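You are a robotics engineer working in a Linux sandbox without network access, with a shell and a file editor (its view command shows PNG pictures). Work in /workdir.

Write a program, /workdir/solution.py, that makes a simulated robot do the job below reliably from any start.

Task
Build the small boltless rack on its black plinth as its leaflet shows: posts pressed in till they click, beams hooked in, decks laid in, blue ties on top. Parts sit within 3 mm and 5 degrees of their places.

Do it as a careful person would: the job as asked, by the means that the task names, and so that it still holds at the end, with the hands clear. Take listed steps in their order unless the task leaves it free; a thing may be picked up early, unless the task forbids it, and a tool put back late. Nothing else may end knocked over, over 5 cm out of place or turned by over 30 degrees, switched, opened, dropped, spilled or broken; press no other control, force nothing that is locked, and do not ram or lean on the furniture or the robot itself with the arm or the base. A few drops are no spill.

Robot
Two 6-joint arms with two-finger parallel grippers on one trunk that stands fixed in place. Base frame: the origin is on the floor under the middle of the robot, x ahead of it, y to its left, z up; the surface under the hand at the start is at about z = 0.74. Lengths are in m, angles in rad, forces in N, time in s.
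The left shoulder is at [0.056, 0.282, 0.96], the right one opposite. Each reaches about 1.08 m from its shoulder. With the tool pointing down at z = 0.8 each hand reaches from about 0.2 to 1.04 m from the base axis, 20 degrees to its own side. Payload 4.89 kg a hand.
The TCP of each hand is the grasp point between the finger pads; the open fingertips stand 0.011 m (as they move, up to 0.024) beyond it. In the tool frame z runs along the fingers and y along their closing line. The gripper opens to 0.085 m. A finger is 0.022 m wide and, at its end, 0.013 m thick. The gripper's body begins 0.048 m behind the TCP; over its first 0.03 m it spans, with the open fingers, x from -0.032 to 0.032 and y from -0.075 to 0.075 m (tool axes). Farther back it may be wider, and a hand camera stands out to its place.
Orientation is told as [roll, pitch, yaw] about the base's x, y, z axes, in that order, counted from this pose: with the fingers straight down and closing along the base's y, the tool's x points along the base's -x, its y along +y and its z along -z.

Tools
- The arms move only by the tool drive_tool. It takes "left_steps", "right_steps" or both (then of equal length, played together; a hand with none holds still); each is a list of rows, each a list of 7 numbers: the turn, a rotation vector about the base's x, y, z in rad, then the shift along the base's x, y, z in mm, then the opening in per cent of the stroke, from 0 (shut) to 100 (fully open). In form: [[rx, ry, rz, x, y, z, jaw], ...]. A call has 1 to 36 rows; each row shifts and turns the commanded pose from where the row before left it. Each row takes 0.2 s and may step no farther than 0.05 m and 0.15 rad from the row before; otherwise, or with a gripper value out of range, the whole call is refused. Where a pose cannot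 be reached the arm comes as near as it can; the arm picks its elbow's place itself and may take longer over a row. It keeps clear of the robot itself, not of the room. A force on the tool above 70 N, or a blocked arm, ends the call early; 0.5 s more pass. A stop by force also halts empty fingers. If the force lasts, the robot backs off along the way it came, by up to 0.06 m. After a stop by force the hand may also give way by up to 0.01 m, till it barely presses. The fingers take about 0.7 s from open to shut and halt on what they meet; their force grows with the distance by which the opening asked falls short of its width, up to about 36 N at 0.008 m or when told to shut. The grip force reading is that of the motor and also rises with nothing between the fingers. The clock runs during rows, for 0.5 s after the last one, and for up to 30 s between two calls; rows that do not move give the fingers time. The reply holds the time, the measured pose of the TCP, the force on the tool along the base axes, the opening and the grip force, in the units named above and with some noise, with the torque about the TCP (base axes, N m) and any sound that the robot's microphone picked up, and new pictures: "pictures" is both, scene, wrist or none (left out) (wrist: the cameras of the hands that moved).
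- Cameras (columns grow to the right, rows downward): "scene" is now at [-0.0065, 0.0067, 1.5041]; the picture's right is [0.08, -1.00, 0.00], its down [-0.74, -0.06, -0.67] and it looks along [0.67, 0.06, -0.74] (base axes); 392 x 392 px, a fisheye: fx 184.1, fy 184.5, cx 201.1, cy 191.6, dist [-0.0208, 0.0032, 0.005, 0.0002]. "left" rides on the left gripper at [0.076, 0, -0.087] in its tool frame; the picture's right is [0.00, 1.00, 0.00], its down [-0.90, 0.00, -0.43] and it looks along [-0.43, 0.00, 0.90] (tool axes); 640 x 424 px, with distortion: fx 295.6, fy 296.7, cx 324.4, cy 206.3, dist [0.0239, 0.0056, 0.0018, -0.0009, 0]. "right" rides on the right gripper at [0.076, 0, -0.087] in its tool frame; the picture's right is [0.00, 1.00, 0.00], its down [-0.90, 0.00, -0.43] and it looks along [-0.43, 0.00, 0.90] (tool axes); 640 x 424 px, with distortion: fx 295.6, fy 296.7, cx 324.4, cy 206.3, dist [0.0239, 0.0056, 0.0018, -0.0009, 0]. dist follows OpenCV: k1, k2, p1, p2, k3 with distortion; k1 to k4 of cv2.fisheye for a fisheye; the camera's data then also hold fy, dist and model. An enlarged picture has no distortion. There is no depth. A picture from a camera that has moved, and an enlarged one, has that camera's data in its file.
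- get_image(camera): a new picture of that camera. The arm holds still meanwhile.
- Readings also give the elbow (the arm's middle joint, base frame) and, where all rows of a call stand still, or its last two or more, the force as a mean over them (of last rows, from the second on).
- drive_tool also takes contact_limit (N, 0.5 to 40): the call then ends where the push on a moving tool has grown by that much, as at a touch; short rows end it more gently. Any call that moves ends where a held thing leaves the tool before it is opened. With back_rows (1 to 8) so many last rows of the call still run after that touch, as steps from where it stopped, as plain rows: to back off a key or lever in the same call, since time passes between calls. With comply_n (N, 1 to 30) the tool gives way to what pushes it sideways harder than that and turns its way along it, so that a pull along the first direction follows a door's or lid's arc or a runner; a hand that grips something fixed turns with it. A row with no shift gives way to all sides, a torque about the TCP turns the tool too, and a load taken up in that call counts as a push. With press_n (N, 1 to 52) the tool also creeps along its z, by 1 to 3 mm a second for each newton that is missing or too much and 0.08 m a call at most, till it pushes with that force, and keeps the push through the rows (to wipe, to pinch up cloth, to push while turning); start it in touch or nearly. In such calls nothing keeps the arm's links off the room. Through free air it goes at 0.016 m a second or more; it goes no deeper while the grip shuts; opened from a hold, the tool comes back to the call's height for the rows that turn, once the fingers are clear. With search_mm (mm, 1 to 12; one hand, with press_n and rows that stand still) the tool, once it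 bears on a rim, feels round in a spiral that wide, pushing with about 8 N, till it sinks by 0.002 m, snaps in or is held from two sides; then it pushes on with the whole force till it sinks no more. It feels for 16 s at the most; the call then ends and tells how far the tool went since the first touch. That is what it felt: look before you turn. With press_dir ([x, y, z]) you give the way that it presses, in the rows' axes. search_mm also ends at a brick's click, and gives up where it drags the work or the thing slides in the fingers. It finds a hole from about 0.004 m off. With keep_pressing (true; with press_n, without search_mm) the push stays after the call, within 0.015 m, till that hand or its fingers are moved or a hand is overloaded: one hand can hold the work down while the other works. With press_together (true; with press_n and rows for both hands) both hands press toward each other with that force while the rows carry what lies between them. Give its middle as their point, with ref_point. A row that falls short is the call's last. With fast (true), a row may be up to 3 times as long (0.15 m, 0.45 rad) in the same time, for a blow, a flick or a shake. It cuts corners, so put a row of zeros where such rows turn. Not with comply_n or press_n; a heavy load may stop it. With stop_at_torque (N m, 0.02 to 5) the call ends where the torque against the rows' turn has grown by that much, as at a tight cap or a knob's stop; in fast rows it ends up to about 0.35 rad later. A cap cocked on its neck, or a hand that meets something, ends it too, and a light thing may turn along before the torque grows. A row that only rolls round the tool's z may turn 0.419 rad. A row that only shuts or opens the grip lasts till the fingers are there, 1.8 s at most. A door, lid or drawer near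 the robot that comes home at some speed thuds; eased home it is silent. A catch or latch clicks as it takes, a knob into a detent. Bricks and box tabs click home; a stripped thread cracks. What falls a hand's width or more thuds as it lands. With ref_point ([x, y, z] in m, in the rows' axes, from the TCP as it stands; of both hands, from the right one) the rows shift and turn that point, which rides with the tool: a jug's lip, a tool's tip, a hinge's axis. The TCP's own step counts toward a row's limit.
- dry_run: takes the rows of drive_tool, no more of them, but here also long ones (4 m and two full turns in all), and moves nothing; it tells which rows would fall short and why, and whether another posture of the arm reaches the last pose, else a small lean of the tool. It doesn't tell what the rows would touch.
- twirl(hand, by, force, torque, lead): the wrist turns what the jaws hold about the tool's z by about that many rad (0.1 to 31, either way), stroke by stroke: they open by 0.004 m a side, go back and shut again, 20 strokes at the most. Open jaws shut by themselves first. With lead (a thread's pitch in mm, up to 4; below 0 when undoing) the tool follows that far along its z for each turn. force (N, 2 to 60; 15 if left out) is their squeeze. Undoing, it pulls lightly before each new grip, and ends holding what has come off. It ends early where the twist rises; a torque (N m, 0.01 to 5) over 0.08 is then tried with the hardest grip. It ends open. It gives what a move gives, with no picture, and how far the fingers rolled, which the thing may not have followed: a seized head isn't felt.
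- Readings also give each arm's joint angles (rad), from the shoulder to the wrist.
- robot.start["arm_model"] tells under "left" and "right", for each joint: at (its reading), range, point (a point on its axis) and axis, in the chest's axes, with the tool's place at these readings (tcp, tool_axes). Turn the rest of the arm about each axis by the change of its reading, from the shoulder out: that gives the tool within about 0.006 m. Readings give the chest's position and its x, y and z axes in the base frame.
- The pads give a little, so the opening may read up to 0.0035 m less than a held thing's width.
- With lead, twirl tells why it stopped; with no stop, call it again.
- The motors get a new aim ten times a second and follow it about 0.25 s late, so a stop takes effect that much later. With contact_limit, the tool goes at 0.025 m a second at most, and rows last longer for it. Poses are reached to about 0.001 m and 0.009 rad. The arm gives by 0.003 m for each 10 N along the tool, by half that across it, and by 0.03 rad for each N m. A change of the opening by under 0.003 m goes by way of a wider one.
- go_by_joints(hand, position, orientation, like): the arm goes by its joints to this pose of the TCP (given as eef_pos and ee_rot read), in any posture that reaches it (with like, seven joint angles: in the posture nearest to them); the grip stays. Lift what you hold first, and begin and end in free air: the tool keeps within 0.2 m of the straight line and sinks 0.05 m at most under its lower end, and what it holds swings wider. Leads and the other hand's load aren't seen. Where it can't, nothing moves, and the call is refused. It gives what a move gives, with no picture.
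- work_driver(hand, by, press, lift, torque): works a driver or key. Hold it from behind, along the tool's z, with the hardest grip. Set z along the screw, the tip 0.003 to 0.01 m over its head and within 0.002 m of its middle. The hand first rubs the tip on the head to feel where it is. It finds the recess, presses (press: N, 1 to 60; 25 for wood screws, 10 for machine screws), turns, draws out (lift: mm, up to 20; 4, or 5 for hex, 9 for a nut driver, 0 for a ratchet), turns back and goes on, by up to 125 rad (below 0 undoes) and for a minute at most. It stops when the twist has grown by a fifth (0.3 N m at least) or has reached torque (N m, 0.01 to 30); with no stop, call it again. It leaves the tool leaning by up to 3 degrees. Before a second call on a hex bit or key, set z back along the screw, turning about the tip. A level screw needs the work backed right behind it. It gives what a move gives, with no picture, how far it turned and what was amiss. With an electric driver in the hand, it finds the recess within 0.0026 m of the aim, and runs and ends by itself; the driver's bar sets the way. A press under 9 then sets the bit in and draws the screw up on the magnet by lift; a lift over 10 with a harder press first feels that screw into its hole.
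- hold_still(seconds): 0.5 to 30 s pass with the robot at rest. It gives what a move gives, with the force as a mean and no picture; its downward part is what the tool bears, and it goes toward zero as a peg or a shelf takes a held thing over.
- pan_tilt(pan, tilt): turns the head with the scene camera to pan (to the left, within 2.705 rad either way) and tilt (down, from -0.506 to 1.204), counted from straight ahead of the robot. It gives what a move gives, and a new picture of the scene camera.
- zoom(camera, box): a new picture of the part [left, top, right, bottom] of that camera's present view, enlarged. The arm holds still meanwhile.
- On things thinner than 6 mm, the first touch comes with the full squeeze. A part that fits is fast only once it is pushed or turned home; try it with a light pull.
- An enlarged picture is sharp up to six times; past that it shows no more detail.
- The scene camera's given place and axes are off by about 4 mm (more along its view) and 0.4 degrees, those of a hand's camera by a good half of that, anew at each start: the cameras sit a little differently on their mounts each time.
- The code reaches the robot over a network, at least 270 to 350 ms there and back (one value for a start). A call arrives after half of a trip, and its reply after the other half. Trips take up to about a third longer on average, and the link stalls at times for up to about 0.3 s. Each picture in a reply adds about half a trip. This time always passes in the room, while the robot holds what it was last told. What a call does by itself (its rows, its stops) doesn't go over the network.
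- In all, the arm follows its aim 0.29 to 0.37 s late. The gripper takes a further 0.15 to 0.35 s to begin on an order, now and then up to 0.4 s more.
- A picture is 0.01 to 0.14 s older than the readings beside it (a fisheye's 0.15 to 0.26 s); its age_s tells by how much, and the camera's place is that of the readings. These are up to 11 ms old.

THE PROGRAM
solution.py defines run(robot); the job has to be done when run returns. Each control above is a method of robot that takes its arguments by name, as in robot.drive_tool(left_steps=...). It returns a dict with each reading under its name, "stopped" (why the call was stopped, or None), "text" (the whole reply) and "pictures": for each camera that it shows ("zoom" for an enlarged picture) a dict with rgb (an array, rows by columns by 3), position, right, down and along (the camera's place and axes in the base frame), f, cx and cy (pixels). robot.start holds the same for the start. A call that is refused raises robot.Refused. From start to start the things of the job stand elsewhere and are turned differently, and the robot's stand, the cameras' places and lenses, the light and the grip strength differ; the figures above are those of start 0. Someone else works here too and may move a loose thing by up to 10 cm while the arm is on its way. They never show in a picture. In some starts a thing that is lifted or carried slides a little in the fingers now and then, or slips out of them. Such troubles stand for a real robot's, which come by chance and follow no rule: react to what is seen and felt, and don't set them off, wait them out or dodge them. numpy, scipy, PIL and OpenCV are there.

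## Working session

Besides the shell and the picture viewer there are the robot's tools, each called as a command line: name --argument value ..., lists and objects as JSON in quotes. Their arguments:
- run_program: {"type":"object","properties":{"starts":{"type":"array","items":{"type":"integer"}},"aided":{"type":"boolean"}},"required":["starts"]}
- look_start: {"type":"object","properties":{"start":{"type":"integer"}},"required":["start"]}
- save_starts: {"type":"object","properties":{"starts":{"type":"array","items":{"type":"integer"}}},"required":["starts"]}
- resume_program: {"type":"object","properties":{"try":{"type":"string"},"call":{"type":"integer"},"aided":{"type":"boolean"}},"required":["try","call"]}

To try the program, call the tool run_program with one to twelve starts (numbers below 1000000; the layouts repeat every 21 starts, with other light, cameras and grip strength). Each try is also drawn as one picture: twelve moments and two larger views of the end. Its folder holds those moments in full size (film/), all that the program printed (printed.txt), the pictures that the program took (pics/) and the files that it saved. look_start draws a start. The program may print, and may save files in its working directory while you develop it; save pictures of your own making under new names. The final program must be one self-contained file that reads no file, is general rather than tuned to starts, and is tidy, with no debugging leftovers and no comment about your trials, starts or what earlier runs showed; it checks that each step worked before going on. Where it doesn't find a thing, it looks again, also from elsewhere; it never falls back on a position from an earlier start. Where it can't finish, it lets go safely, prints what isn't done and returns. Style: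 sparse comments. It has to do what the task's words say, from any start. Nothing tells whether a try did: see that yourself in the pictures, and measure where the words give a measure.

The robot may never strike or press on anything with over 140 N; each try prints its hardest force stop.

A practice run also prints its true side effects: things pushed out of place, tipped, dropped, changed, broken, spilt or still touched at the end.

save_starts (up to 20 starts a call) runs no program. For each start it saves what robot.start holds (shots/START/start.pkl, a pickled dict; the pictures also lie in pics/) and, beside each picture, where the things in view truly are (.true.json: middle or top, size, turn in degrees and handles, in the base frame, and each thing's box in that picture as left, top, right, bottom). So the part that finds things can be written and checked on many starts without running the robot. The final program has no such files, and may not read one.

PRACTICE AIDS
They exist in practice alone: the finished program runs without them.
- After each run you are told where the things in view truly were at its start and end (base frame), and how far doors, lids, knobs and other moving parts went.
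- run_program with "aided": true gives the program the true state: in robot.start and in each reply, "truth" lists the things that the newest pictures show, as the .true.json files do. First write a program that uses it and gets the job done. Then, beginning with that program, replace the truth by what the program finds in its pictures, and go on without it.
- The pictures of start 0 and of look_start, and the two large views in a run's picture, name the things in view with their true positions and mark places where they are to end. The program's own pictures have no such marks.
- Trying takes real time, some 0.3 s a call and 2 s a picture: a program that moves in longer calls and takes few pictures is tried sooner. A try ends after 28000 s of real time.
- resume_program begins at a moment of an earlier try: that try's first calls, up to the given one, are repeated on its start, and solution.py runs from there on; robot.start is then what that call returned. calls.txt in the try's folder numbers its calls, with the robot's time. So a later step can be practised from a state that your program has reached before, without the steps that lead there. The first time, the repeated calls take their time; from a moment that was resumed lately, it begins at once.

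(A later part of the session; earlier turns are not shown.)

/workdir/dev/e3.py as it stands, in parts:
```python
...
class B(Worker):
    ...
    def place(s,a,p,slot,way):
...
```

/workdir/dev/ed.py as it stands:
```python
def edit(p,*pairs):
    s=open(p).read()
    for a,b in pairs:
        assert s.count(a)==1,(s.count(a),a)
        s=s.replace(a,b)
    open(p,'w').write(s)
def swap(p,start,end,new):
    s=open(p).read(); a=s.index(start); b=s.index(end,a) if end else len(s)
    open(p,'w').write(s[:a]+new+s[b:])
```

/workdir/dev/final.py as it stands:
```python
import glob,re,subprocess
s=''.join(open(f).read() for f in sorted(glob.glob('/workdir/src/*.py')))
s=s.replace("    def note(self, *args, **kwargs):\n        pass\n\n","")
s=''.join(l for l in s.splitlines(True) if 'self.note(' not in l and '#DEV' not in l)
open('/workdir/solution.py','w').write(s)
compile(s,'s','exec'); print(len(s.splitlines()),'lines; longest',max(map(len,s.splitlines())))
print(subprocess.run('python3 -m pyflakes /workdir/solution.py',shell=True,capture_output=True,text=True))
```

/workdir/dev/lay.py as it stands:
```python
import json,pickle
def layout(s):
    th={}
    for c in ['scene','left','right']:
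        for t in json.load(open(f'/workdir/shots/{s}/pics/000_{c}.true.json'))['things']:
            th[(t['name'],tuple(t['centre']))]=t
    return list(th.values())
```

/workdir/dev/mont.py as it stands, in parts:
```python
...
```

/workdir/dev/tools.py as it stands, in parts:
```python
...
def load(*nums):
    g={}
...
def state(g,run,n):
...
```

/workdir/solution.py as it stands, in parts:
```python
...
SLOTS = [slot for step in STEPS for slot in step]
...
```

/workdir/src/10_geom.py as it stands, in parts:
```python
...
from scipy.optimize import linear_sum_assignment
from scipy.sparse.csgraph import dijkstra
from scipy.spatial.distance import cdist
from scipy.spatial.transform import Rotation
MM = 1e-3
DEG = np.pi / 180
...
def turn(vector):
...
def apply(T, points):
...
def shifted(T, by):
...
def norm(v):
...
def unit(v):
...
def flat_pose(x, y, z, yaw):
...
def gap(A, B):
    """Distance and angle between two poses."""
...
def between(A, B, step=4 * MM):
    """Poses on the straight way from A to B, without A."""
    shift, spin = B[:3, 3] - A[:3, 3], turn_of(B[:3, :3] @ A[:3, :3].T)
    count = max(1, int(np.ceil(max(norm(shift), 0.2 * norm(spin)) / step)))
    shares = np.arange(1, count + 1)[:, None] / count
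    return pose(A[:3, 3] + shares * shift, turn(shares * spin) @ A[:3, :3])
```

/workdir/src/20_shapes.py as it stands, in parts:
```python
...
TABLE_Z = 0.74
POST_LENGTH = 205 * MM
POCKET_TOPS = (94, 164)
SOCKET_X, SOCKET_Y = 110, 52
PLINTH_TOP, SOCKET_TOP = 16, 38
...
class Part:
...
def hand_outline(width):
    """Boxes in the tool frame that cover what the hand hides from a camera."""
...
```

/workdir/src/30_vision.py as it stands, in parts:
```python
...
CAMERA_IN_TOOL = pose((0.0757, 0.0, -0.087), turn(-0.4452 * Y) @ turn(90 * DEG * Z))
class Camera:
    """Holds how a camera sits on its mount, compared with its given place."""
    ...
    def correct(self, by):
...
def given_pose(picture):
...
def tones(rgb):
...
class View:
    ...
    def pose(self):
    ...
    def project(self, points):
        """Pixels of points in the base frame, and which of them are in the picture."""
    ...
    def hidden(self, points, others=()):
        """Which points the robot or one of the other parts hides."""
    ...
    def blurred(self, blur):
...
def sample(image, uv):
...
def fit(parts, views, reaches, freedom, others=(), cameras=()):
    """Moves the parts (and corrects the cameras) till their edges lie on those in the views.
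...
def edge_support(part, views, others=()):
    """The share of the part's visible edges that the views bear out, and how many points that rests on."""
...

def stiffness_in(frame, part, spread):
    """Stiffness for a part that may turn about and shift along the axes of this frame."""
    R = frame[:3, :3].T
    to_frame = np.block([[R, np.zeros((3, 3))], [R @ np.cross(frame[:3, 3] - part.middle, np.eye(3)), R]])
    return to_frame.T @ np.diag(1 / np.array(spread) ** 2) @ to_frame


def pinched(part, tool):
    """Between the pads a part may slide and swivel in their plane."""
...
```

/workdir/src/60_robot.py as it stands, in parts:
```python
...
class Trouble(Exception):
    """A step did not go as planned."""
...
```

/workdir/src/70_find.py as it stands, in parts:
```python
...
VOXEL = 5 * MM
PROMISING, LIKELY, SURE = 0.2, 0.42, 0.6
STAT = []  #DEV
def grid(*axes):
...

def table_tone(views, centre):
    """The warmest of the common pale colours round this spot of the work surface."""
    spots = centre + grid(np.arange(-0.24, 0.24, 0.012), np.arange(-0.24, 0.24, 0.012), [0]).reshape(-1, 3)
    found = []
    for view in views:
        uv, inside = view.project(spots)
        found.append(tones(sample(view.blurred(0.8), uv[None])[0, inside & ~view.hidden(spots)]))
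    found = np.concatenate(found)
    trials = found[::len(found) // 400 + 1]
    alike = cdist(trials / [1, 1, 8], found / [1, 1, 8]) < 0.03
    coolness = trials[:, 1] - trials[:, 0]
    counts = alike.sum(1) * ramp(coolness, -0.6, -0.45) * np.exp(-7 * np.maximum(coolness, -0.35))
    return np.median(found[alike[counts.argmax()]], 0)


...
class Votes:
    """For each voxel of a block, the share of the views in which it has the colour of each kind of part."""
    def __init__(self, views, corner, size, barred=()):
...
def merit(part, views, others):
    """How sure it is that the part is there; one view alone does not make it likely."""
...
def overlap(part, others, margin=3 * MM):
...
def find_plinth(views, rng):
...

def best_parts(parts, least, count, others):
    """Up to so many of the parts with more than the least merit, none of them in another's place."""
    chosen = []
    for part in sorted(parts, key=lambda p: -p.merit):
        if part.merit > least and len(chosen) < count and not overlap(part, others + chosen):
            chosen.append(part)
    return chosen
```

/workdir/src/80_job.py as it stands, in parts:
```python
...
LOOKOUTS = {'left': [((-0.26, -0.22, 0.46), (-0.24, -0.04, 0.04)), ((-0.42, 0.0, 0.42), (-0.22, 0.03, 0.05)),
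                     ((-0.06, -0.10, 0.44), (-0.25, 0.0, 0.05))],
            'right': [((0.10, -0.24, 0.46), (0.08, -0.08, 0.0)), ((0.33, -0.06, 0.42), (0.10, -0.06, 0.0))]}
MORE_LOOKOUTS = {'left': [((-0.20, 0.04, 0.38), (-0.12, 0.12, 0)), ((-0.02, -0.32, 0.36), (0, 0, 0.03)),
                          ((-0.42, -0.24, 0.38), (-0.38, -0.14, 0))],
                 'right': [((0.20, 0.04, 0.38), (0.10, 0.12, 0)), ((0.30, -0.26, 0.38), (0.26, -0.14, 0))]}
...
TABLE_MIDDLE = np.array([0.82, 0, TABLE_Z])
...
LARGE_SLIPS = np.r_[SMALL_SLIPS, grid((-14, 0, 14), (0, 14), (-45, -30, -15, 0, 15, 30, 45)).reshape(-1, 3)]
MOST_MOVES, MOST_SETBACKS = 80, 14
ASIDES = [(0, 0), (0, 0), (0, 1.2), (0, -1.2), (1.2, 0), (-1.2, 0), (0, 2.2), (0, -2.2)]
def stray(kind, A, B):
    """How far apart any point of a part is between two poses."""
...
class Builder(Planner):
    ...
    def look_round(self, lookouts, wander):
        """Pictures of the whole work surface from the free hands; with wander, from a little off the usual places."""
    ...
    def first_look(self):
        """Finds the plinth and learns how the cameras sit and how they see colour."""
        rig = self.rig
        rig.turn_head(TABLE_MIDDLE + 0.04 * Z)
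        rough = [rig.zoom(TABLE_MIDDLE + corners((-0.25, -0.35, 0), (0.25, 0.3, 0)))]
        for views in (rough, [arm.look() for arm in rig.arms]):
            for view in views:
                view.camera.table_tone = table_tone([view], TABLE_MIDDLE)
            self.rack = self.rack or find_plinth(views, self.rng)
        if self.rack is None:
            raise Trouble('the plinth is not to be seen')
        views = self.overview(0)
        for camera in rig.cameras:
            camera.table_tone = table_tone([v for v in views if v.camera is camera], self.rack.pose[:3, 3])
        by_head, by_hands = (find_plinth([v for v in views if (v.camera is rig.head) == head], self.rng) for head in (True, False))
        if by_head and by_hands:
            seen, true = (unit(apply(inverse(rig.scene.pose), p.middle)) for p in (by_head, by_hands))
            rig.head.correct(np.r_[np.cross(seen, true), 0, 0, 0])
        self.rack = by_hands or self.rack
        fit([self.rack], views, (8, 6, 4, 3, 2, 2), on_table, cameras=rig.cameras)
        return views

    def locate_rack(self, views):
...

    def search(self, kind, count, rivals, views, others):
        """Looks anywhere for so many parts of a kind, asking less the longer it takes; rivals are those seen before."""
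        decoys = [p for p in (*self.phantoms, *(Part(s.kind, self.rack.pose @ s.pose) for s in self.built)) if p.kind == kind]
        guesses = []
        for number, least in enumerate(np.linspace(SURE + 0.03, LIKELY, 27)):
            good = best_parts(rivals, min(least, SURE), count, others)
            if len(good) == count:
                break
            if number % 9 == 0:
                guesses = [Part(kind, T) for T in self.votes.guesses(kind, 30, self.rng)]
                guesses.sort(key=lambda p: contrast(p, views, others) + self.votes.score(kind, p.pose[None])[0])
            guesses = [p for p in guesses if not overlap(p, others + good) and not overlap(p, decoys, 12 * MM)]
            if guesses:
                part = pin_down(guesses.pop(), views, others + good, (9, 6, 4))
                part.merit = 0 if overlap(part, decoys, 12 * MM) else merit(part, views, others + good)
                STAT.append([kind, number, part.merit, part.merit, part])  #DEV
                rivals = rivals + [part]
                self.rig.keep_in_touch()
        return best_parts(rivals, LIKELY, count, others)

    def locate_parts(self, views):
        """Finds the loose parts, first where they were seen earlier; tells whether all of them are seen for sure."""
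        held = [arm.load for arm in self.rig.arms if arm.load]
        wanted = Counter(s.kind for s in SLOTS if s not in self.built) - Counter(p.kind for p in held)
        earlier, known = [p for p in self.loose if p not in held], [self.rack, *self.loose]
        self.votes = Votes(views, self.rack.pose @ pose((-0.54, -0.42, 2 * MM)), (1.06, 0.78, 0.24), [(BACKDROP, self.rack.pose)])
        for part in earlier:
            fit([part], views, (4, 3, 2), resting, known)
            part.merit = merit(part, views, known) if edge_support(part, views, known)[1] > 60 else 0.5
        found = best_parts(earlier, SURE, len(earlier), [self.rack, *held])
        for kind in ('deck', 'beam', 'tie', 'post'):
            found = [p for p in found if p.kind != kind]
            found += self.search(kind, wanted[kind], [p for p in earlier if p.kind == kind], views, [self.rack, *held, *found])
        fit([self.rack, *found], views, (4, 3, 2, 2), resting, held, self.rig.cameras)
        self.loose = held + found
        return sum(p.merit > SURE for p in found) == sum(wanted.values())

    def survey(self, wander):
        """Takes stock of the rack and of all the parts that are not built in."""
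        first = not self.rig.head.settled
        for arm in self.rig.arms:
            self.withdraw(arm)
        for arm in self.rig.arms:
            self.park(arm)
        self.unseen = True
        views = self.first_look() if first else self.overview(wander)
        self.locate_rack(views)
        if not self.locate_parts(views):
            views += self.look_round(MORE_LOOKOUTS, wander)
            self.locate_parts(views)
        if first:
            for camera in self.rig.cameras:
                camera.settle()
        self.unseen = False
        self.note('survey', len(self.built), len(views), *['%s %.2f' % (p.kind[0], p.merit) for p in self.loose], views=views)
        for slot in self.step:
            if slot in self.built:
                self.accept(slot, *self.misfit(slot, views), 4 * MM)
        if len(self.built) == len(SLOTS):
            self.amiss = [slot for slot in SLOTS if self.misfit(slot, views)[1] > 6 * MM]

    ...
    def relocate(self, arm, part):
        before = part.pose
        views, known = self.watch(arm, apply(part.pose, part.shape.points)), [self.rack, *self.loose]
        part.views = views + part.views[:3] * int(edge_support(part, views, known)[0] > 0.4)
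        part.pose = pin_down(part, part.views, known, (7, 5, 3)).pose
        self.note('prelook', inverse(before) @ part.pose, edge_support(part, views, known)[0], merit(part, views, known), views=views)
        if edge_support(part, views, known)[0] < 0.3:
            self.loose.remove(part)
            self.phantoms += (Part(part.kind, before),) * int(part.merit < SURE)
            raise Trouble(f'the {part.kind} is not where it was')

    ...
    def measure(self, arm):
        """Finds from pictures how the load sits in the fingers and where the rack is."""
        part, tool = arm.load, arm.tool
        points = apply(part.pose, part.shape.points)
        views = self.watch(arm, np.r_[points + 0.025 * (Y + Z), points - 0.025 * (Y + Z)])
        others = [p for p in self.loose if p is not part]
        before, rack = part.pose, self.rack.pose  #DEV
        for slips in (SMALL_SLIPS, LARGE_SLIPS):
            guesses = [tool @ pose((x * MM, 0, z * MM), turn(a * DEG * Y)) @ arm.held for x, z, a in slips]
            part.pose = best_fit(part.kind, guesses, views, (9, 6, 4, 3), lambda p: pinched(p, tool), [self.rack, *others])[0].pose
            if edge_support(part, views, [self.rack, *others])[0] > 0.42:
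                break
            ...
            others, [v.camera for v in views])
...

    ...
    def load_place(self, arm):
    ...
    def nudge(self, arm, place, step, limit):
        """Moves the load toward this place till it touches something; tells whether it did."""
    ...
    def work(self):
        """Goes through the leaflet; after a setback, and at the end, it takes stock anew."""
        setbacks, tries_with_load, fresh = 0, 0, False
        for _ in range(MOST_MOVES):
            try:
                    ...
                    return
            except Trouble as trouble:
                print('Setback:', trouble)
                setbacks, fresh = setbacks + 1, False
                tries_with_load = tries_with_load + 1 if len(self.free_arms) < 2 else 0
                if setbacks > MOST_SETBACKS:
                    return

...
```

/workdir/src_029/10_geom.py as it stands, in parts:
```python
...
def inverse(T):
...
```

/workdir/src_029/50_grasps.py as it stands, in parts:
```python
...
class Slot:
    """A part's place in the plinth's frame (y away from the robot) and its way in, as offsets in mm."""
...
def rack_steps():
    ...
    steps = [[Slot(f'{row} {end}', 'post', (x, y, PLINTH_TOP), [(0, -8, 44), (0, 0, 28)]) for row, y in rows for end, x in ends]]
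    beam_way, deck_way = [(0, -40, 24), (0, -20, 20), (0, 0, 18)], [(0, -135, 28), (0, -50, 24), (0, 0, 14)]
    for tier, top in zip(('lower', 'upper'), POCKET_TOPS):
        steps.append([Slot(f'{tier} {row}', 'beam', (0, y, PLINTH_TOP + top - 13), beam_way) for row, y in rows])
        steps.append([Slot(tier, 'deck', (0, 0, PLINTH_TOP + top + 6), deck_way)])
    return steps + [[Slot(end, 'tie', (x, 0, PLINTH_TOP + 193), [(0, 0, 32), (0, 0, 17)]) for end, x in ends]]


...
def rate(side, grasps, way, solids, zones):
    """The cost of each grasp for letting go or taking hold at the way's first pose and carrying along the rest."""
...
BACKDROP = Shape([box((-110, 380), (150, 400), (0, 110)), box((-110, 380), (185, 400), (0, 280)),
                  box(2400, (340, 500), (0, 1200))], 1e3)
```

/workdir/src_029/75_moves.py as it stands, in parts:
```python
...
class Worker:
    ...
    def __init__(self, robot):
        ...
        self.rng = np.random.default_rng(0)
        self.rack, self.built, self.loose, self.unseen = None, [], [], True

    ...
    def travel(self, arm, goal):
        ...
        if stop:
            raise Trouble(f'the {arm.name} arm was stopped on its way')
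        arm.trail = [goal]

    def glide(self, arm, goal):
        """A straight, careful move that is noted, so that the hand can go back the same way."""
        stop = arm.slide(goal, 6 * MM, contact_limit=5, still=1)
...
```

```bash
cd /workdir && cp -r src src_030 && cd dev && python3 - <<'E'
from ed import *
S='/workdir/src/'
swap(S+'70_find.py','def table_tone','def rod','''def table_tone(views, frame):
    """The warmest of the common colours on the work surface beside and before this place."""
    spots = grid(np.arange(-0.36, 0.36, 0.012), np.arange(-0.24, 0.13, 0.012), [0]).reshape(-1, 3)
    spots, scale, found = apply(frame, spots[(np.abs(spots) > [0.14, 0.08, 1]).any(1)]), np.array([1, 1, 12]), []
    for view in views:
        uv, inside = view.project(spots)
        found.append(tones(sample(view.blurred(0.8), uv[None])[0, inside & ~view.hidden(spots)]) / scale)
    found = np.concatenate(found)
    if len(found) < 50:
        found = tones(views[0].rgb[::9, ::9]).reshape(-1, 3) / scale
    trials = found[::len(found) // 400 + 1]
    counts = np.sum(cdist(trials, found) < 0.035, 1)
    tone = max(trials[counts > 0.5 * counts.max()], key=lambda t: t[0] - t[1])
    for _ in range(4):
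        tone = np.median(found[norm(found - tone) < 0.04], 0)
    return tone * scale


''')
edit(S+'70_find.py',('PROMISING, LIKELY, SURE = 0.2, 0.42, 0.6','PROMISING, DOUBTFUL, LIKELY, SURE = 0.2, 0.3, 0.42, 0.6'),
('''def best_parts(''','''def align(camera, views, parts):
    """Corrects a camera by parts whose places are known, from many aims, since some would fit the wrong edges."""
    views, tried = [v for v in views if v.camera is camera], []
    for aim in [camera.error, *grid(*[np.arange(-3, 4) * 0.5 * DEG] * 2, *[[0]] * 4).reshape(-1, 6)]:
        camera.correct(aim - camera.error)
        fit(parts, views, (6, 4, 2), fixed, cameras=[camera])
        tried.append((np.mean([edge_support(p, views, parts)[0] for p in parts]), camera.error))
        if len(parts) > 1 and tried[-1][0] > 0.5:
            break
    camera.correct(max(tried, key=lambda pair: pair[0])[1] - camera.error)


def best_parts('''))
edit(S+'30_vision.py',('''def stiffness_in(''','''def fixed(_):
    return np.full(6, 1e-6)


def stiffness_in('''))
edit(S+'75_moves.py',('''            raise Trouble(f'the {arm.name} arm was stopped on its way')
''','''            raise Trouble(f'the {arm.name} arm was stopped on its way')
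        if gap(arm.tool, goal)[0] > 4 * MM:
            arm.aim = arm.tool
            self.glide(arm, goal)
'''))
edit(S+'80_job.py',
("table_tone([view], TABLE_MIDDLE)","table_tone([view], flat_pose(*TABLE_MIDDLE + 0.08 * X, -90 * DEG))"),
("if v.camera is camera], self.rack.pose[:3, 3])","if v.camera is camera], self.rack.pose)"),
('''        by_head, by_hands = (find_plinth([v for v in views if (v.camera is rig.head) == head], self.rng) for head in (True, False))
        if by_head and by_hands:
            seen, true = (unit(apply(inverse(rig.scene.pose), p.middle)) for p in (by_head, by_hands))
            rig.head.correct(np.r_[np.cross(seen, true), 0, 0, 0])
        self.rack = by_hands or self.rack
        fit([self.rack], views, (8, 6, 4, 3, 2, 2), on_table, cameras=rig.cameras)
''','''        by_hands = [v for v in views if v.camera is not rig.head]
        self.rack = find_plinth(by_hands, self.rng) or self.rack
        fit([self.rack], by_hands, (8, 6, 4, 3), on_table, cameras=rig.cameras[1:])
        align(rig.head, views, [self.rack])
        fit([self.rack], views, (4, 3, 2, 2), on_table, cameras=rig.cameras)
'''),
('''    def search(self, kind''','''    def credit(self, part, views, others):
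        """The part's merit, less for each close look that found nothing in its place."""
        doubts = sum(p.kind == part.kind and overlap(part, [p], 12 * MM) for p in self.phantoms)
        return merit(part, views, others) * 0.7 ** doubts

    def search(self, kind'''),
("        decoys = [p for p in (*self.phantoms, *(Part(s.kind, self.rack.pose @ s.pose) for s in self.built)) if p.kind == kind]\n        guesses = []\n",
 "        decoys, guesses = [Part(kind, self.rack.pose @ s.pose) for s in self.built if s.kind == kind], []\n"),
("else merit(part, views, others + good)","else self.credit(part, views, others + good)"),
("return best_parts(rivals, LIKELY, count, others)","return best_parts(rivals, DOUBTFUL, count, others)"),
("part.merit = merit(part, views, known) if edge_support","part.merit = self.credit(part, views, known) if edge_support"),
('''            views += self.look_round(MORE_LOOKOUTS, wander)
''','''            views += self.look_round(MORE_LOOKOUTS, wander)
            if first:
                align(self.rig.head, views, [self.rack, *self.loose])
'''),
('''            self.loose.remove(part)
            self.phantoms += (Part(part.kind, before),) * int(part.merit < SURE)
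''','''            part.pose, part.views = before, []
            self.phantoms += (Part(part.kind, before),) * int(part.merit < SURE)
'''),
("            except Trouble as trouble:\n                print('Setback:', trouble)","            except (Trouble, ValueError) as trouble:\n                print('Setback:', trouble)"))
E
cat > q25.py <<'E'
# replays first_look offline
from tools import *
import json
g=load(); globals().update(g)
def pic(run,name):
    d=json.load(open(f'/workdir/runs/{run}/pics/{name}.json')); d['rgb']=cv2.imread(f'/workdir/runs/{run}/pics/{name}.png')[:,:,::-1]; return d
for run in sys.argv[1:]:
    b,V=state(g,run,0); t0=time.process_time(); out=[]
    names=sorted(f.split('/')[-1][:-5] for f in glob.glob(f'/workdir/runs/{run}/pics/00*.json') if '000_' not in f and 'true' not in f)
    P={k:pic(run,[n for n in names if k in n][0]) for k in ('zoom','left','right')}
    scr=[(hand_outline(0.085),given_pose(P[k])@inverse(CAMERA_IN_TOOL)) for k in ('left','right')]
    R=[View(P[k],Camera(0.005,0.007),scr) for k in ('zoom','left','right')]
    for v in R: v.camera.table_tone=table_tone([v],flat_pose(*TABLE_MIDDLE+0.08*X,-90*DEG))
    for W in (R[:1],R[1:]):
        p=find_plinth(W,b.rng); out.append('none' if p is None else '%.0f'%(1000*stray('plinth',p.pose,b.rack.pose)))
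    A=V[:10]; cams={v.who:v.camera for v in V}; old={k:c.error.copy() for k,c in cams.items()}; ref=b.rack.pose
    rough=find_plinth(R[:1],b.rng) or find_plinth(R[1:],b.rng)
    for v,k in zip(R,('scene','left','right')):
        c=cams[k]; c.__init__(*((0.005,0.007) if k=='scene' else (0.0025,0.004)))
        c.table_tone=table_tone([w for w in A if w.camera is c],rough.pose); out.append('%s%.2f'%(k[0],np.abs(c.table_tone-v.camera.table_tone)[:2].max()))
    H=[v for v in A if v.who!='scene']; rack=find_plinth(H,b.rng); C=[cams[k] for k in ('scene','left','right')]
    fit([rack],H,(8,6,4,3),on_table,cameras=C[1:]); t1=time.process_time()
    align(C[0],A,[rack]); t2=time.process_time()
    fit([rack],A,(4,3,2,2),on_table,cameras=C)
    S=[v for v in A if v.who=='scene']; known=[b.rack,*b.loose]
    new=S[1].project(ref[:3,3][None])[0]; e=C[0].error.copy(); s1=np.mean([edge_support(p,S,known)[0] for p in known])
    C[0].correct(old['scene']-e); was=S[1].project(ref[:3,3][None])[0]; C[0].correct(e-C[0].error)
    align(C[0],A,known); s2=np.mean([edge_support(p,S,known)[0] for p in known])
    print(run,'rough',*out,'rack off %.1f'%(1000*stray('plinth',rack.pose,ref)),'head vs old px',np.round(new-was,1)[0],'support %.2f -> %.2f'%(s1,s2),'%.0fs %.0fs'%(t2-t1,time.process_time()-t2),flush=True)
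E
(python3 q25.py 030_start49 030_start43 030_start61 030_start42 030_start44 030_start51 029_start52 029_start53 029_start56 029_start57 029_start58 029_start59 028_start45 028_start46 028_start47 > /tmp/a.txt 2>&1 &
python3 q25.py 028_start48 028_start50 028_start54 027_start105 027_start113 027_start123 023_start25 023_start30 023_start31 023_start32 023_start33 023_start34 021_start23 021_start26 021_start27 021_start28 021_start29 > /tmp/b.txt 2>&1; wait); cat /tmp/a.txt /tmp/b.txt
```

```text
030_start49 rough 24 9 s0.00 l0.00 r0.00 rack off 0.4 head vs old px [-12.7   0.1] support 0.47 -> 0.59 4s 1s
030_start43 rough 11 3 s0.01 l0.00 r0.00 rack off 0.5 head vs old px [-0.5  0.2] support 0.53 -> 0.62 5s 2s
030_start61 rough 7 10 s0.00 l0.01 r0.01 rack off 0.4 head vs old px [-0.2  0.1] support 0.56 -> 0.59 4s 1s
030_start42 rough 12 2 s0.00 l0.00 r0.00 rack off 0.8 head vs old px [-0.6  0. ] support 0.39 -> 0.58 4s 1s
030_start44 rough 11 6 s0.00 l0.00 r0.01 rack off 0.5 head vs old px [-0.2  0.1] support 0.56 -> 0.61 4s 1s
030_start51 rough 16 9 s0.00 l0.00 r0.00 rack off 1.0 head vs old px [-0.5  0.2] support 0.51 -> 0.62 4s 1s
029_start52 rough 7 3 s0.00 l0.01 r0.00 rack off 0.3 head vs old px [-0.   0.1] support 0.53 -> 0.59 4s 1s
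029_start53 rough 6 6 s0.00 l0.00 r0.00 rack off 0.5 head vs old px [-0.   0.2] support 0.54 -> 0.62 4s 1s
029_start56 rough 13 6 s0.00 l0.00 r0.00 rack off 1.6 head vs old px [-0.8  0.3] support 0.43 -> 0.61 4s 1s
029_start57 rough 6 3 s0.00 l0.01 r0.00 rack off 0.6 head vs old px [-0.3  0.1] support 0.55 -> 0.61 4s 1s
029_start58 rough 19 5 s0.00 l0.00 r0.00 rack off 0.4 head vs old px [0.1 0.2] support 0.53 -> 0.59 4s 1s
029_start59 rough 25 9 s0.00 l0.01 r0.00 rack off 0.3 head vs old px [0.1 0.1] support 0.52 -> 0.61 4s 1s
028_start45 rough 8 8 s0.00 l0.00 r0.01 rack off 1.2 head vs old px [-0.3  0.4] support 0.51 -> 0.64 4s 1s
028_start46 rough 11 17 s0.01 l0.01 r0.00 rack off 0.5 head vs old px [-0.3  0.1] support 0.60 -> 0.66 4s 1s
028_start47 rough 14 none s0.01 l0.00 r0.08 rack off 0.3 head vs old px [-0.2  0. ] support 0.61 -> 0.65 5s 2s
028_start48 rough 11 7 s0.00 l0.00 r0.01 rack off 0.5 head vs old px [-0.2 -0.1] support 0.61 -> 0.65 5s 2s
028_start50 rough 15 6 s0.00 l0.00 r0.00 rack off 0.5 head vs old px [-0.6 -0. ] support 0.52 -> 0.64 4s 1s
028_start54 rough 15 4 s0.00 l0.00 r0.00 rack off 1.7 head vs old px [-0.4  0.6] support 0.47 -> 0.65 5s 2s
027_start105 rough 10 3 s0.00 l0.00 r0.00 rack off 0.3 head vs old px [-0.1  0.3] support 0.46 -> 0.54 4s 1s
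027_start113 rough 11 4 s0.01 l0.00 r0.01 rack off 0.4 head vs old px [ 0.3 -0.5] support 0.28 -> 0.63 4s 1s
027_start123 rough 14 5 s0.00 l0.01 r0.00 rack off 0.2 head vs old px [-0.1  0.3] support 0.52 -> 0.60 4s 1s
Traceback (most recent call last):
  File "/workdir/dev/q25.py", line 10, in <module>
    P={k:pic(run,[n for n in names if k in n][0]) for k in ('zoom','left','right')}
                 ~~~~~~~~~~~~~~~~~~~~~~~~~~~~^^^
IndexError: list index out of range
```

```bash
cd /workdir/dev && diff -r ../src_030 ../src | grep -c '^[<>]' && cat > q26.py <<'E'
# replays the first survey offline, from uncalibrated cameras
from tools import *
g=load(); globals().update(g)
for run in sys.argv[1:]:
    b,V=state(g,run,0); t0=time.process_time(); ref=b.loose; b.loose=[]
    A=V[:10]; cams={v.who:v.camera for v in V}; C=[cams[k] for k in ('scene','left','right')]
    for c,k in zip(C,('scene','left','right')):
        c.__init__(*((0.005,0.007) if k=='scene' else (0.0025,0.004)))
        c.table_tone=table_tone([w for w in A if w.camera is c],b.rack.pose)
    b.rig.cameras=C; b.rig.head=C[0]
    H=[v for v in A if v.who!='scene']; b.rack=find_plinth(H,b.rng)
    fit([b.rack],H,(8,6,4,3),on_table,cameras=C[1:]); align(C[0],A,[b.rack]); fit([b.rack],A,(4,3,2,2),on_table,cameras=C)
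    b.locate_rack(A); ok=b.locate_parts(A); first=[p.merit for p in b.loose]
    if not ok and len(V)>10:
        align(C[0],V,[b.rack,*b.loose]); b.locate_parts(V)
    out=[]
    for p in b.loose:
        d=min([norm(p.middle-r.middle) for r in ref if r.kind==p.kind])
        out.append('%s%.2f'%(p.kind[0],p.merit)+('' if d<0.003 else '@%s'%np.round(p.middle,3)))
    print(run,ok,len(first),len(b.loose),*out,'%.0fs'%(time.process_time()-t0),flush=True)
E
(python3 q26.py 030_start49 030_start61 030_start42 029_start52 029_start56 027_start113 > /tmp/a.txt 2>&1 &
python3 q26.py 030_start43 030_start44 030_start51 028_start54 028_start47 029_start59 > /tmp/b.txt 2>&1; wait); cat /tmp/a.txt /tmp/b.txt
```

```text
77
030_start49 False 12 12 d0.78 d0.78 b0.85 b0.78 b0.78 b0.74 t0.75 t0.71 p0.70 p0.65 p0.61 p0.56@[ 0.624 -0.02   0.842] 70s
030_start61 False 12 12 d0.78 d0.75 b0.80 b0.76 b0.69 b0.68 t0.83 t0.74 p0.66 p0.62 p0.58 p0.55 70s
030_start42 True 12 12 d0.83 d0.76 b0.75 b0.73 b0.71 b0.66 t0.74 t0.69 p0.69 p0.67 p0.62 p0.62 38s
029_start52 True 12 12 d0.83 d0.75 b0.77 b0.76 b0.73 b0.66 t0.66 t0.64 p0.72 p0.68 p0.68 p0.65 29s
029_start56 False 12 12 d0.83 d0.79 b0.77 b0.75 b0.74 b0.71 t0.78 t0.77 p0.69 p0.69 p0.67 p0.65 45s
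027_start113 False 12 12 d0.82 d0.81 b0.87 b0.86 b0.76 b0.73 t0.81 t0.77 p0.73 p0.72 p0.68 p0.67 47s
030_start43 True 12 12 d0.83 d0.79 b0.86 b0.83 b0.71 b0.68 t0.70 t0.65 p0.70 p0.69 p0.69 p0.65 35s
030_start44 True 12 12 d0.81 d0.80 b0.77 b0.77 b0.73 b0.70 t0.76 t0.63 p0.74 p0.72 p0.69 p0.66 32s
030_start51 True 12 12 d0.80 d0.78 b0.76 b0.68 b0.68 b0.65 t0.82 t0.75 p0.74 p0.72 p0.65 p0.62 31s
028_start54 False 12 12 d0.86 d0.85 b0.78 b0.77 b0.77 b0.76 t0.75 t0.57 p0.71 p0.70 p0.70 p0.67 68s
028_start47 False 12 12 d0.80 d0.76 b0.79 b0.77 b0.76 b0.73 t0.68 t0.60 p0.71 p0.69 p0.67 p0.65 34s
029_start59 True 12 12 d0.81 d0.79 b0.81 b0.72 b0.71 b0.67 t0.79 t0.75 p0.76 p0.74 p0.74 p0.72 47s
```

```bash
cd /workdir/dev && python3 - <<'E'
from ed import *
S='/workdir/src/'
edit(S+'80_job.py',
('''                          ((-0.42, -0.24, 0.38), (-0.38, -0.14, 0))],''','''                          ((-0.42, -0.24, 0.38), (-0.38, -0.14, 0)), ((-0.30, -0.12, 0.42), (-0.08, -0.22, 0.06))],'''),
('''            self.locate_parts(views)
        if first:
''','''            self.locate_parts(views)
        if len(self.built) + len(self.loose) < len(SLOTS):
            views += self.look_round(LOOKOUTS, 0.12)
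            self.locate_parts(views)
        if first:
'''),
("MOST_MOVES, MOST_SETBACKS = 80, 14","MOST_MOVES, MOST_SETBACKS, MOST_REPEATS = 80, 16, 5"),
("        setbacks, tries_with_load, fresh = 0, 0, False","        setbacks, tries_with_load, fresh = Counter(), 0, False"),
('''                setbacks, fresh = setbacks + 1, False
                tries_with_load = tries_with_load + 1 if len(self.free_arms) < 2 else 0
                if setbacks > MOST_SETBACKS:
''','''                setbacks[str(trouble), len(self.built)] += 1
                fresh, tries_with_load = False, tries_with_load + 1 if len(self.free_arms) < 2 else 0
                if sum(setbacks.values()) > MOST_SETBACKS or max(setbacks.values()) > MOST_REPEATS:
'''))
E
cat > lint.py <<'E'
import ast,re,sys,collections,builtins
s=open('/workdir/solution.py').read(); t=ast.parse(s)
words=collections.Counter(re.findall(r'[A-Za-z_]\w*',s))
top=set()
for n in ast.walk(t):
    names=[]
    if isinstance(n,(ast.FunctionDef,ast.ClassDef)): names=[n.name]
    if isinstance(n,(ast.Import,ast.ImportFrom)): names=[a.asname or a.name for a in n.names]
    if isinstance(n,ast.Attribute) and isinstance(n.ctx,ast.Store): 
        if not any(isinstance(m,ast.Attribute) and m.attr==n.attr and isinstance(m.ctx,ast.Load) for m in ast.walk(t)): print('attr never read',n.attr,n.lineno)
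    for k in names:
        top.add(k)
        if words[k]<2 and k!='run': print('unused',k)
for n in t.body:
    if isinstance(n,ast.Assign):
        for m in ast.walk(n):
            if isinstance(m,ast.Name) and isinstance(m.ctx,ast.Store):
                top.add(m.id)
                if words[m.id]<2: print('unused const',m.id)
for f in ast.walk(t):
    if isinstance(f,ast.FunctionDef):
        st={m.id for m in ast.walk(f) if isinstance(m,ast.Name) and isinstance(m.ctx,ast.Store)}|{a.arg for m in ast.walk(f) if isinstance(m,ast.arguments) for a in m.args+m.kwonlyargs+[x for x in (m.vararg,m.kwarg) if x]}|{m.name for m in ast.walk(f) if isinstance(m,ast.ExceptHandler) and m.name}
        ld={m.id for m in ast.walk(f) if isinstance(m,ast.Name) and isinstance(m.ctx,ast.Load)}
        for k in st-ld-{'_','self'}: print('unused local',f.name,k)
        for k in ld-st-top-set(dir(builtins)): print('UNDEFINED',f.name,k)
for i,l in enumerate(s.split('\n'),1):
    if len(l)>125: print(i,len(l),l.strip())
E
python3 final.py | head -1; python3 lint.py
```

```text
2023 lines; longest 136
unused dijkstra
unused const POST_LENGTH
340 130 fitting = np.where(self.outline[:, None], 0.15 + 0.85 * inner * (1 - 0.5 * outer), 0.15 + 0.25 * np.minimum(inner, outer))
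712 129 steps = [[Slot(f'{row} {end}', 'post', (x, y, PLINTH_TOP), [(0, -8, 44), (0, 0, 28)]) for row, y in rows for end, x in ends]]
981 127 return [(middle + p) * MM for p in (np.outer(np.linspace(-0.48, 0.48, 16) * length, along), np.concatenate(rows + [ends]))]
1410 136 places[on_plinth] = apply(self.rack.pose, self.rng.uniform(-1, 1, (on_plinth.sum(), 3)) * [0.03, 0.02, 0] + PLINTH_TOP * MM * Z)
1636 130 self.votes = Votes(views, self.rack.pose @ pose((-0.54, -0.42, 2 * MM)), (1.06, 0.78, 0.24), [(BACKDROP, self.rack.pose)])
1643 127 found += self.search(kind, wanted[kind], [p for p in earlier if p.kind == kind], views, [self.rack, *held, *found])
1785 131 part.pose = best_fit(part.kind, guesses, views, (9, 6, 4, 3), lambda p: pinched(p, tool), [self.rack, *others])[0].pose
1823 129 if not self.nudge(arm, shifted(inside, offset * X), 2 * MM, 5) or self.load_place(arm)[1, 3] > inside[1, 3] - 5 * MM:
1871 128 costs = [rate(arm.side, ways, way, solids, self.zones) + 0.3 * (gap(arm.aim, place)[0] > 0.25) for arm in self.rig.arms]
```

```bash
cd /workdir/dev && python3 - <<'E'
from ed import *
S='/workdir/src/'
edit(S+'10_geom.py',("from scipy.sparse.csgraph import dijkstra\n",""),
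("    return pose(A[:3, 3] + shares * shift, turn(shares * spin) @ A[:3, :3])\n","    return pose(A[:3, 3] + shares * shift, turn(shares * spin) @ A[:3, :3])\n\n"))
edit(S+'20_shapes.py',("POST_LENGTH = 205 * MM\n",""))
edit(S+'30_vision.py',("        fitting = np.where(self.outline[:, None], 0.15 + 0.85 * inner * (1 - 0.5 * outer), 0.15 + 0.25 * np.minimum(inner, outer))",
"        fitting = 0.15 + np.where(self.outline[:, None], 0.85 * inner * (1 - 0.5 * outer), 0.25 * np.minimum(inner, outer))"))
edit(S+'50_grasps.py',('''    steps = [[Slot(f'{row} {end}', 'post', (x, y, PLINTH_TOP), [(0, -8, 44), (0, 0, 28)]) for row, y in rows for end, x in ends]]
''','''    post_way, tie_way = [(0, -8, 44), (0, 0, 28)], [(0, 0, 32), (0, 0, 17)]
'''),
('''(0, -50, 24), (0, 0, 14)]
''','''(0, -50, 24), (0, 0, 14)]
    steps = [[Slot(f'{row} {end}', 'post', (x, y, PLINTH_TOP), post_way) for row, y in rows for end, x in ends]]
'''),
("PLINTH_TOP + 193), [(0, 0, 32), (0, 0, 17)])","PLINTH_TOP + 193), tie_way)"))
edit(S+'70_find.py',('''    return [(middle + p) * MM for p in (np.outer(np.linspace(-0.48, 0.48, 16) * length, along), np.concatenate(rows + [ends]))]''',
'''    line = np.outer(np.linspace(-0.48, 0.48, 16) * length, along)
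    return [(middle + p) * MM for p in (line, np.concatenate(rows + [ends]))]'''))
edit(S+'78_plan.py',('''        places[on_plinth] = apply(self.rack.pose, self.rng.uniform(-1, 1, (on_plinth.sum(), 3)) * [0.03, 0.02, 0] + PLINTH_TOP * MM * Z)''',
'''        off_middle = self.rng.uniform(-1, 1, (on_plinth.sum(), 3)) * [0.03, 0.02, 0]
        places[on_plinth] = apply(self.rack.pose, off_middle + PLINTH_TOP * MM * Z)'''))
edit(S+'80_job.py',
('''        self.votes = Votes(views, self.rack.pose @ pose((-0.54, -0.42, 2 * MM)), (1.06, 0.78, 0.24), [(BACKDROP, self.rack.pose)])''',
'''        corner = self.rack.pose @ pose((-0.54, -0.42, 2 * MM))
        self.votes = Votes(views, corner, (1.06, 0.78, 0.24), [(BACKDROP, self.rack.pose)])'''),
('''            found = [p for p in found if p.kind != kind]
            found += self.search(kind, wanted[kind], [p for p in earlier if p.kind == kind], views, [self.rack, *held, *found])''',
'''            found, rivals = [p for p in found if p.kind != kind], [p for p in earlier if p.kind == kind]
            found += self.search(kind, wanted[kind], rivals, views, [self.rack, *held, *found])'''),
('''        others = [p for p in self.loose if p is not part]
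        before, rack''','''        others = [self.rack] + [p for p in self.loose if p is not part]
        before, rack'''),
("lambda p: pinched(p, tool), [self.rack, *others])[0].pose","lambda p: pinched(p, tool), others)[0].pose"),
("if edge_support(part, views, [self.rack, *others])[0] > 0.42:","if edge_support(part, views, others)[0] > LIKELY:"),
('''            if not self.nudge(arm, shifted(inside, offset * X), 2 * MM, 5) or self.load_place(arm)[1, 3] > inside[1, 3] - 5 * MM:
''','''            touched = self.nudge(arm, shifted(inside, offset * X), 2 * MM, 5)
            if not touched or self.load_place(arm)[1, 3] > inside[1, 3] - 5 * MM:
'''),
('''        costs = [rate(arm.side, ways, way, solids, self.zones) + 0.3 * (gap(arm.aim, place)[0] > 0.25) for arm in self.rig.arms]''',
'''        costs = [rate(arm.side, ways, way, solids, self.zones) + 0.3 * (gap(arm.aim, place)[0] > 0.25)
                 for arm in self.rig.arms]'''))
edit(S+'75_moves.py',("self.rack, self.built, self.loose, self.unseen = None, [], [], True","self.rack, self.votes, self.built, self.loose, self.unseen = None, None, [], [], True"))
E
python3 final.py | head -1; python3 lint.py; grep -n -B3 -A1 '^# -----' /workdir/solution.py | head -30; cd /workdir; dev/mk.sh dev/log.py; cd dev; python3 q11.py 030_start49 2>&1 | tail -3 | cut -c1-300
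```

```text
2028 lines; longest 125
20-HANDS = ('left', 'right')
21-
22-
23:# ---------------------------------------------------------------- poses
24-
--
82-    return pose(A[:3, 3] + shares * shift, turn(shares * spin) @ A[:3, :3])
83-
84-
85:# ---------------------------------------------------------------- shapes
86-
--
186-    return Shape(boxes, 1e3)
187-
188-
189:# ---------------------------------------------------------------- pictures and model fitting
190-
--
439-    return stiffness_in(part.pose, part, np.where(play + [1], 0.01, np.repeat([1e-4, 1e-5], 3)))
440-
441-
442:# ---------------------------------------------------------------- reach, clearance and paths
443-
--
632-        return None
633-
634-
635:# ---------------------------------------------------------------- grasps and places
636-
--
2091 solution.py
030_start49 L7 0 17s l0.4 l0.1 r0.1 no loose post is to be seen
```

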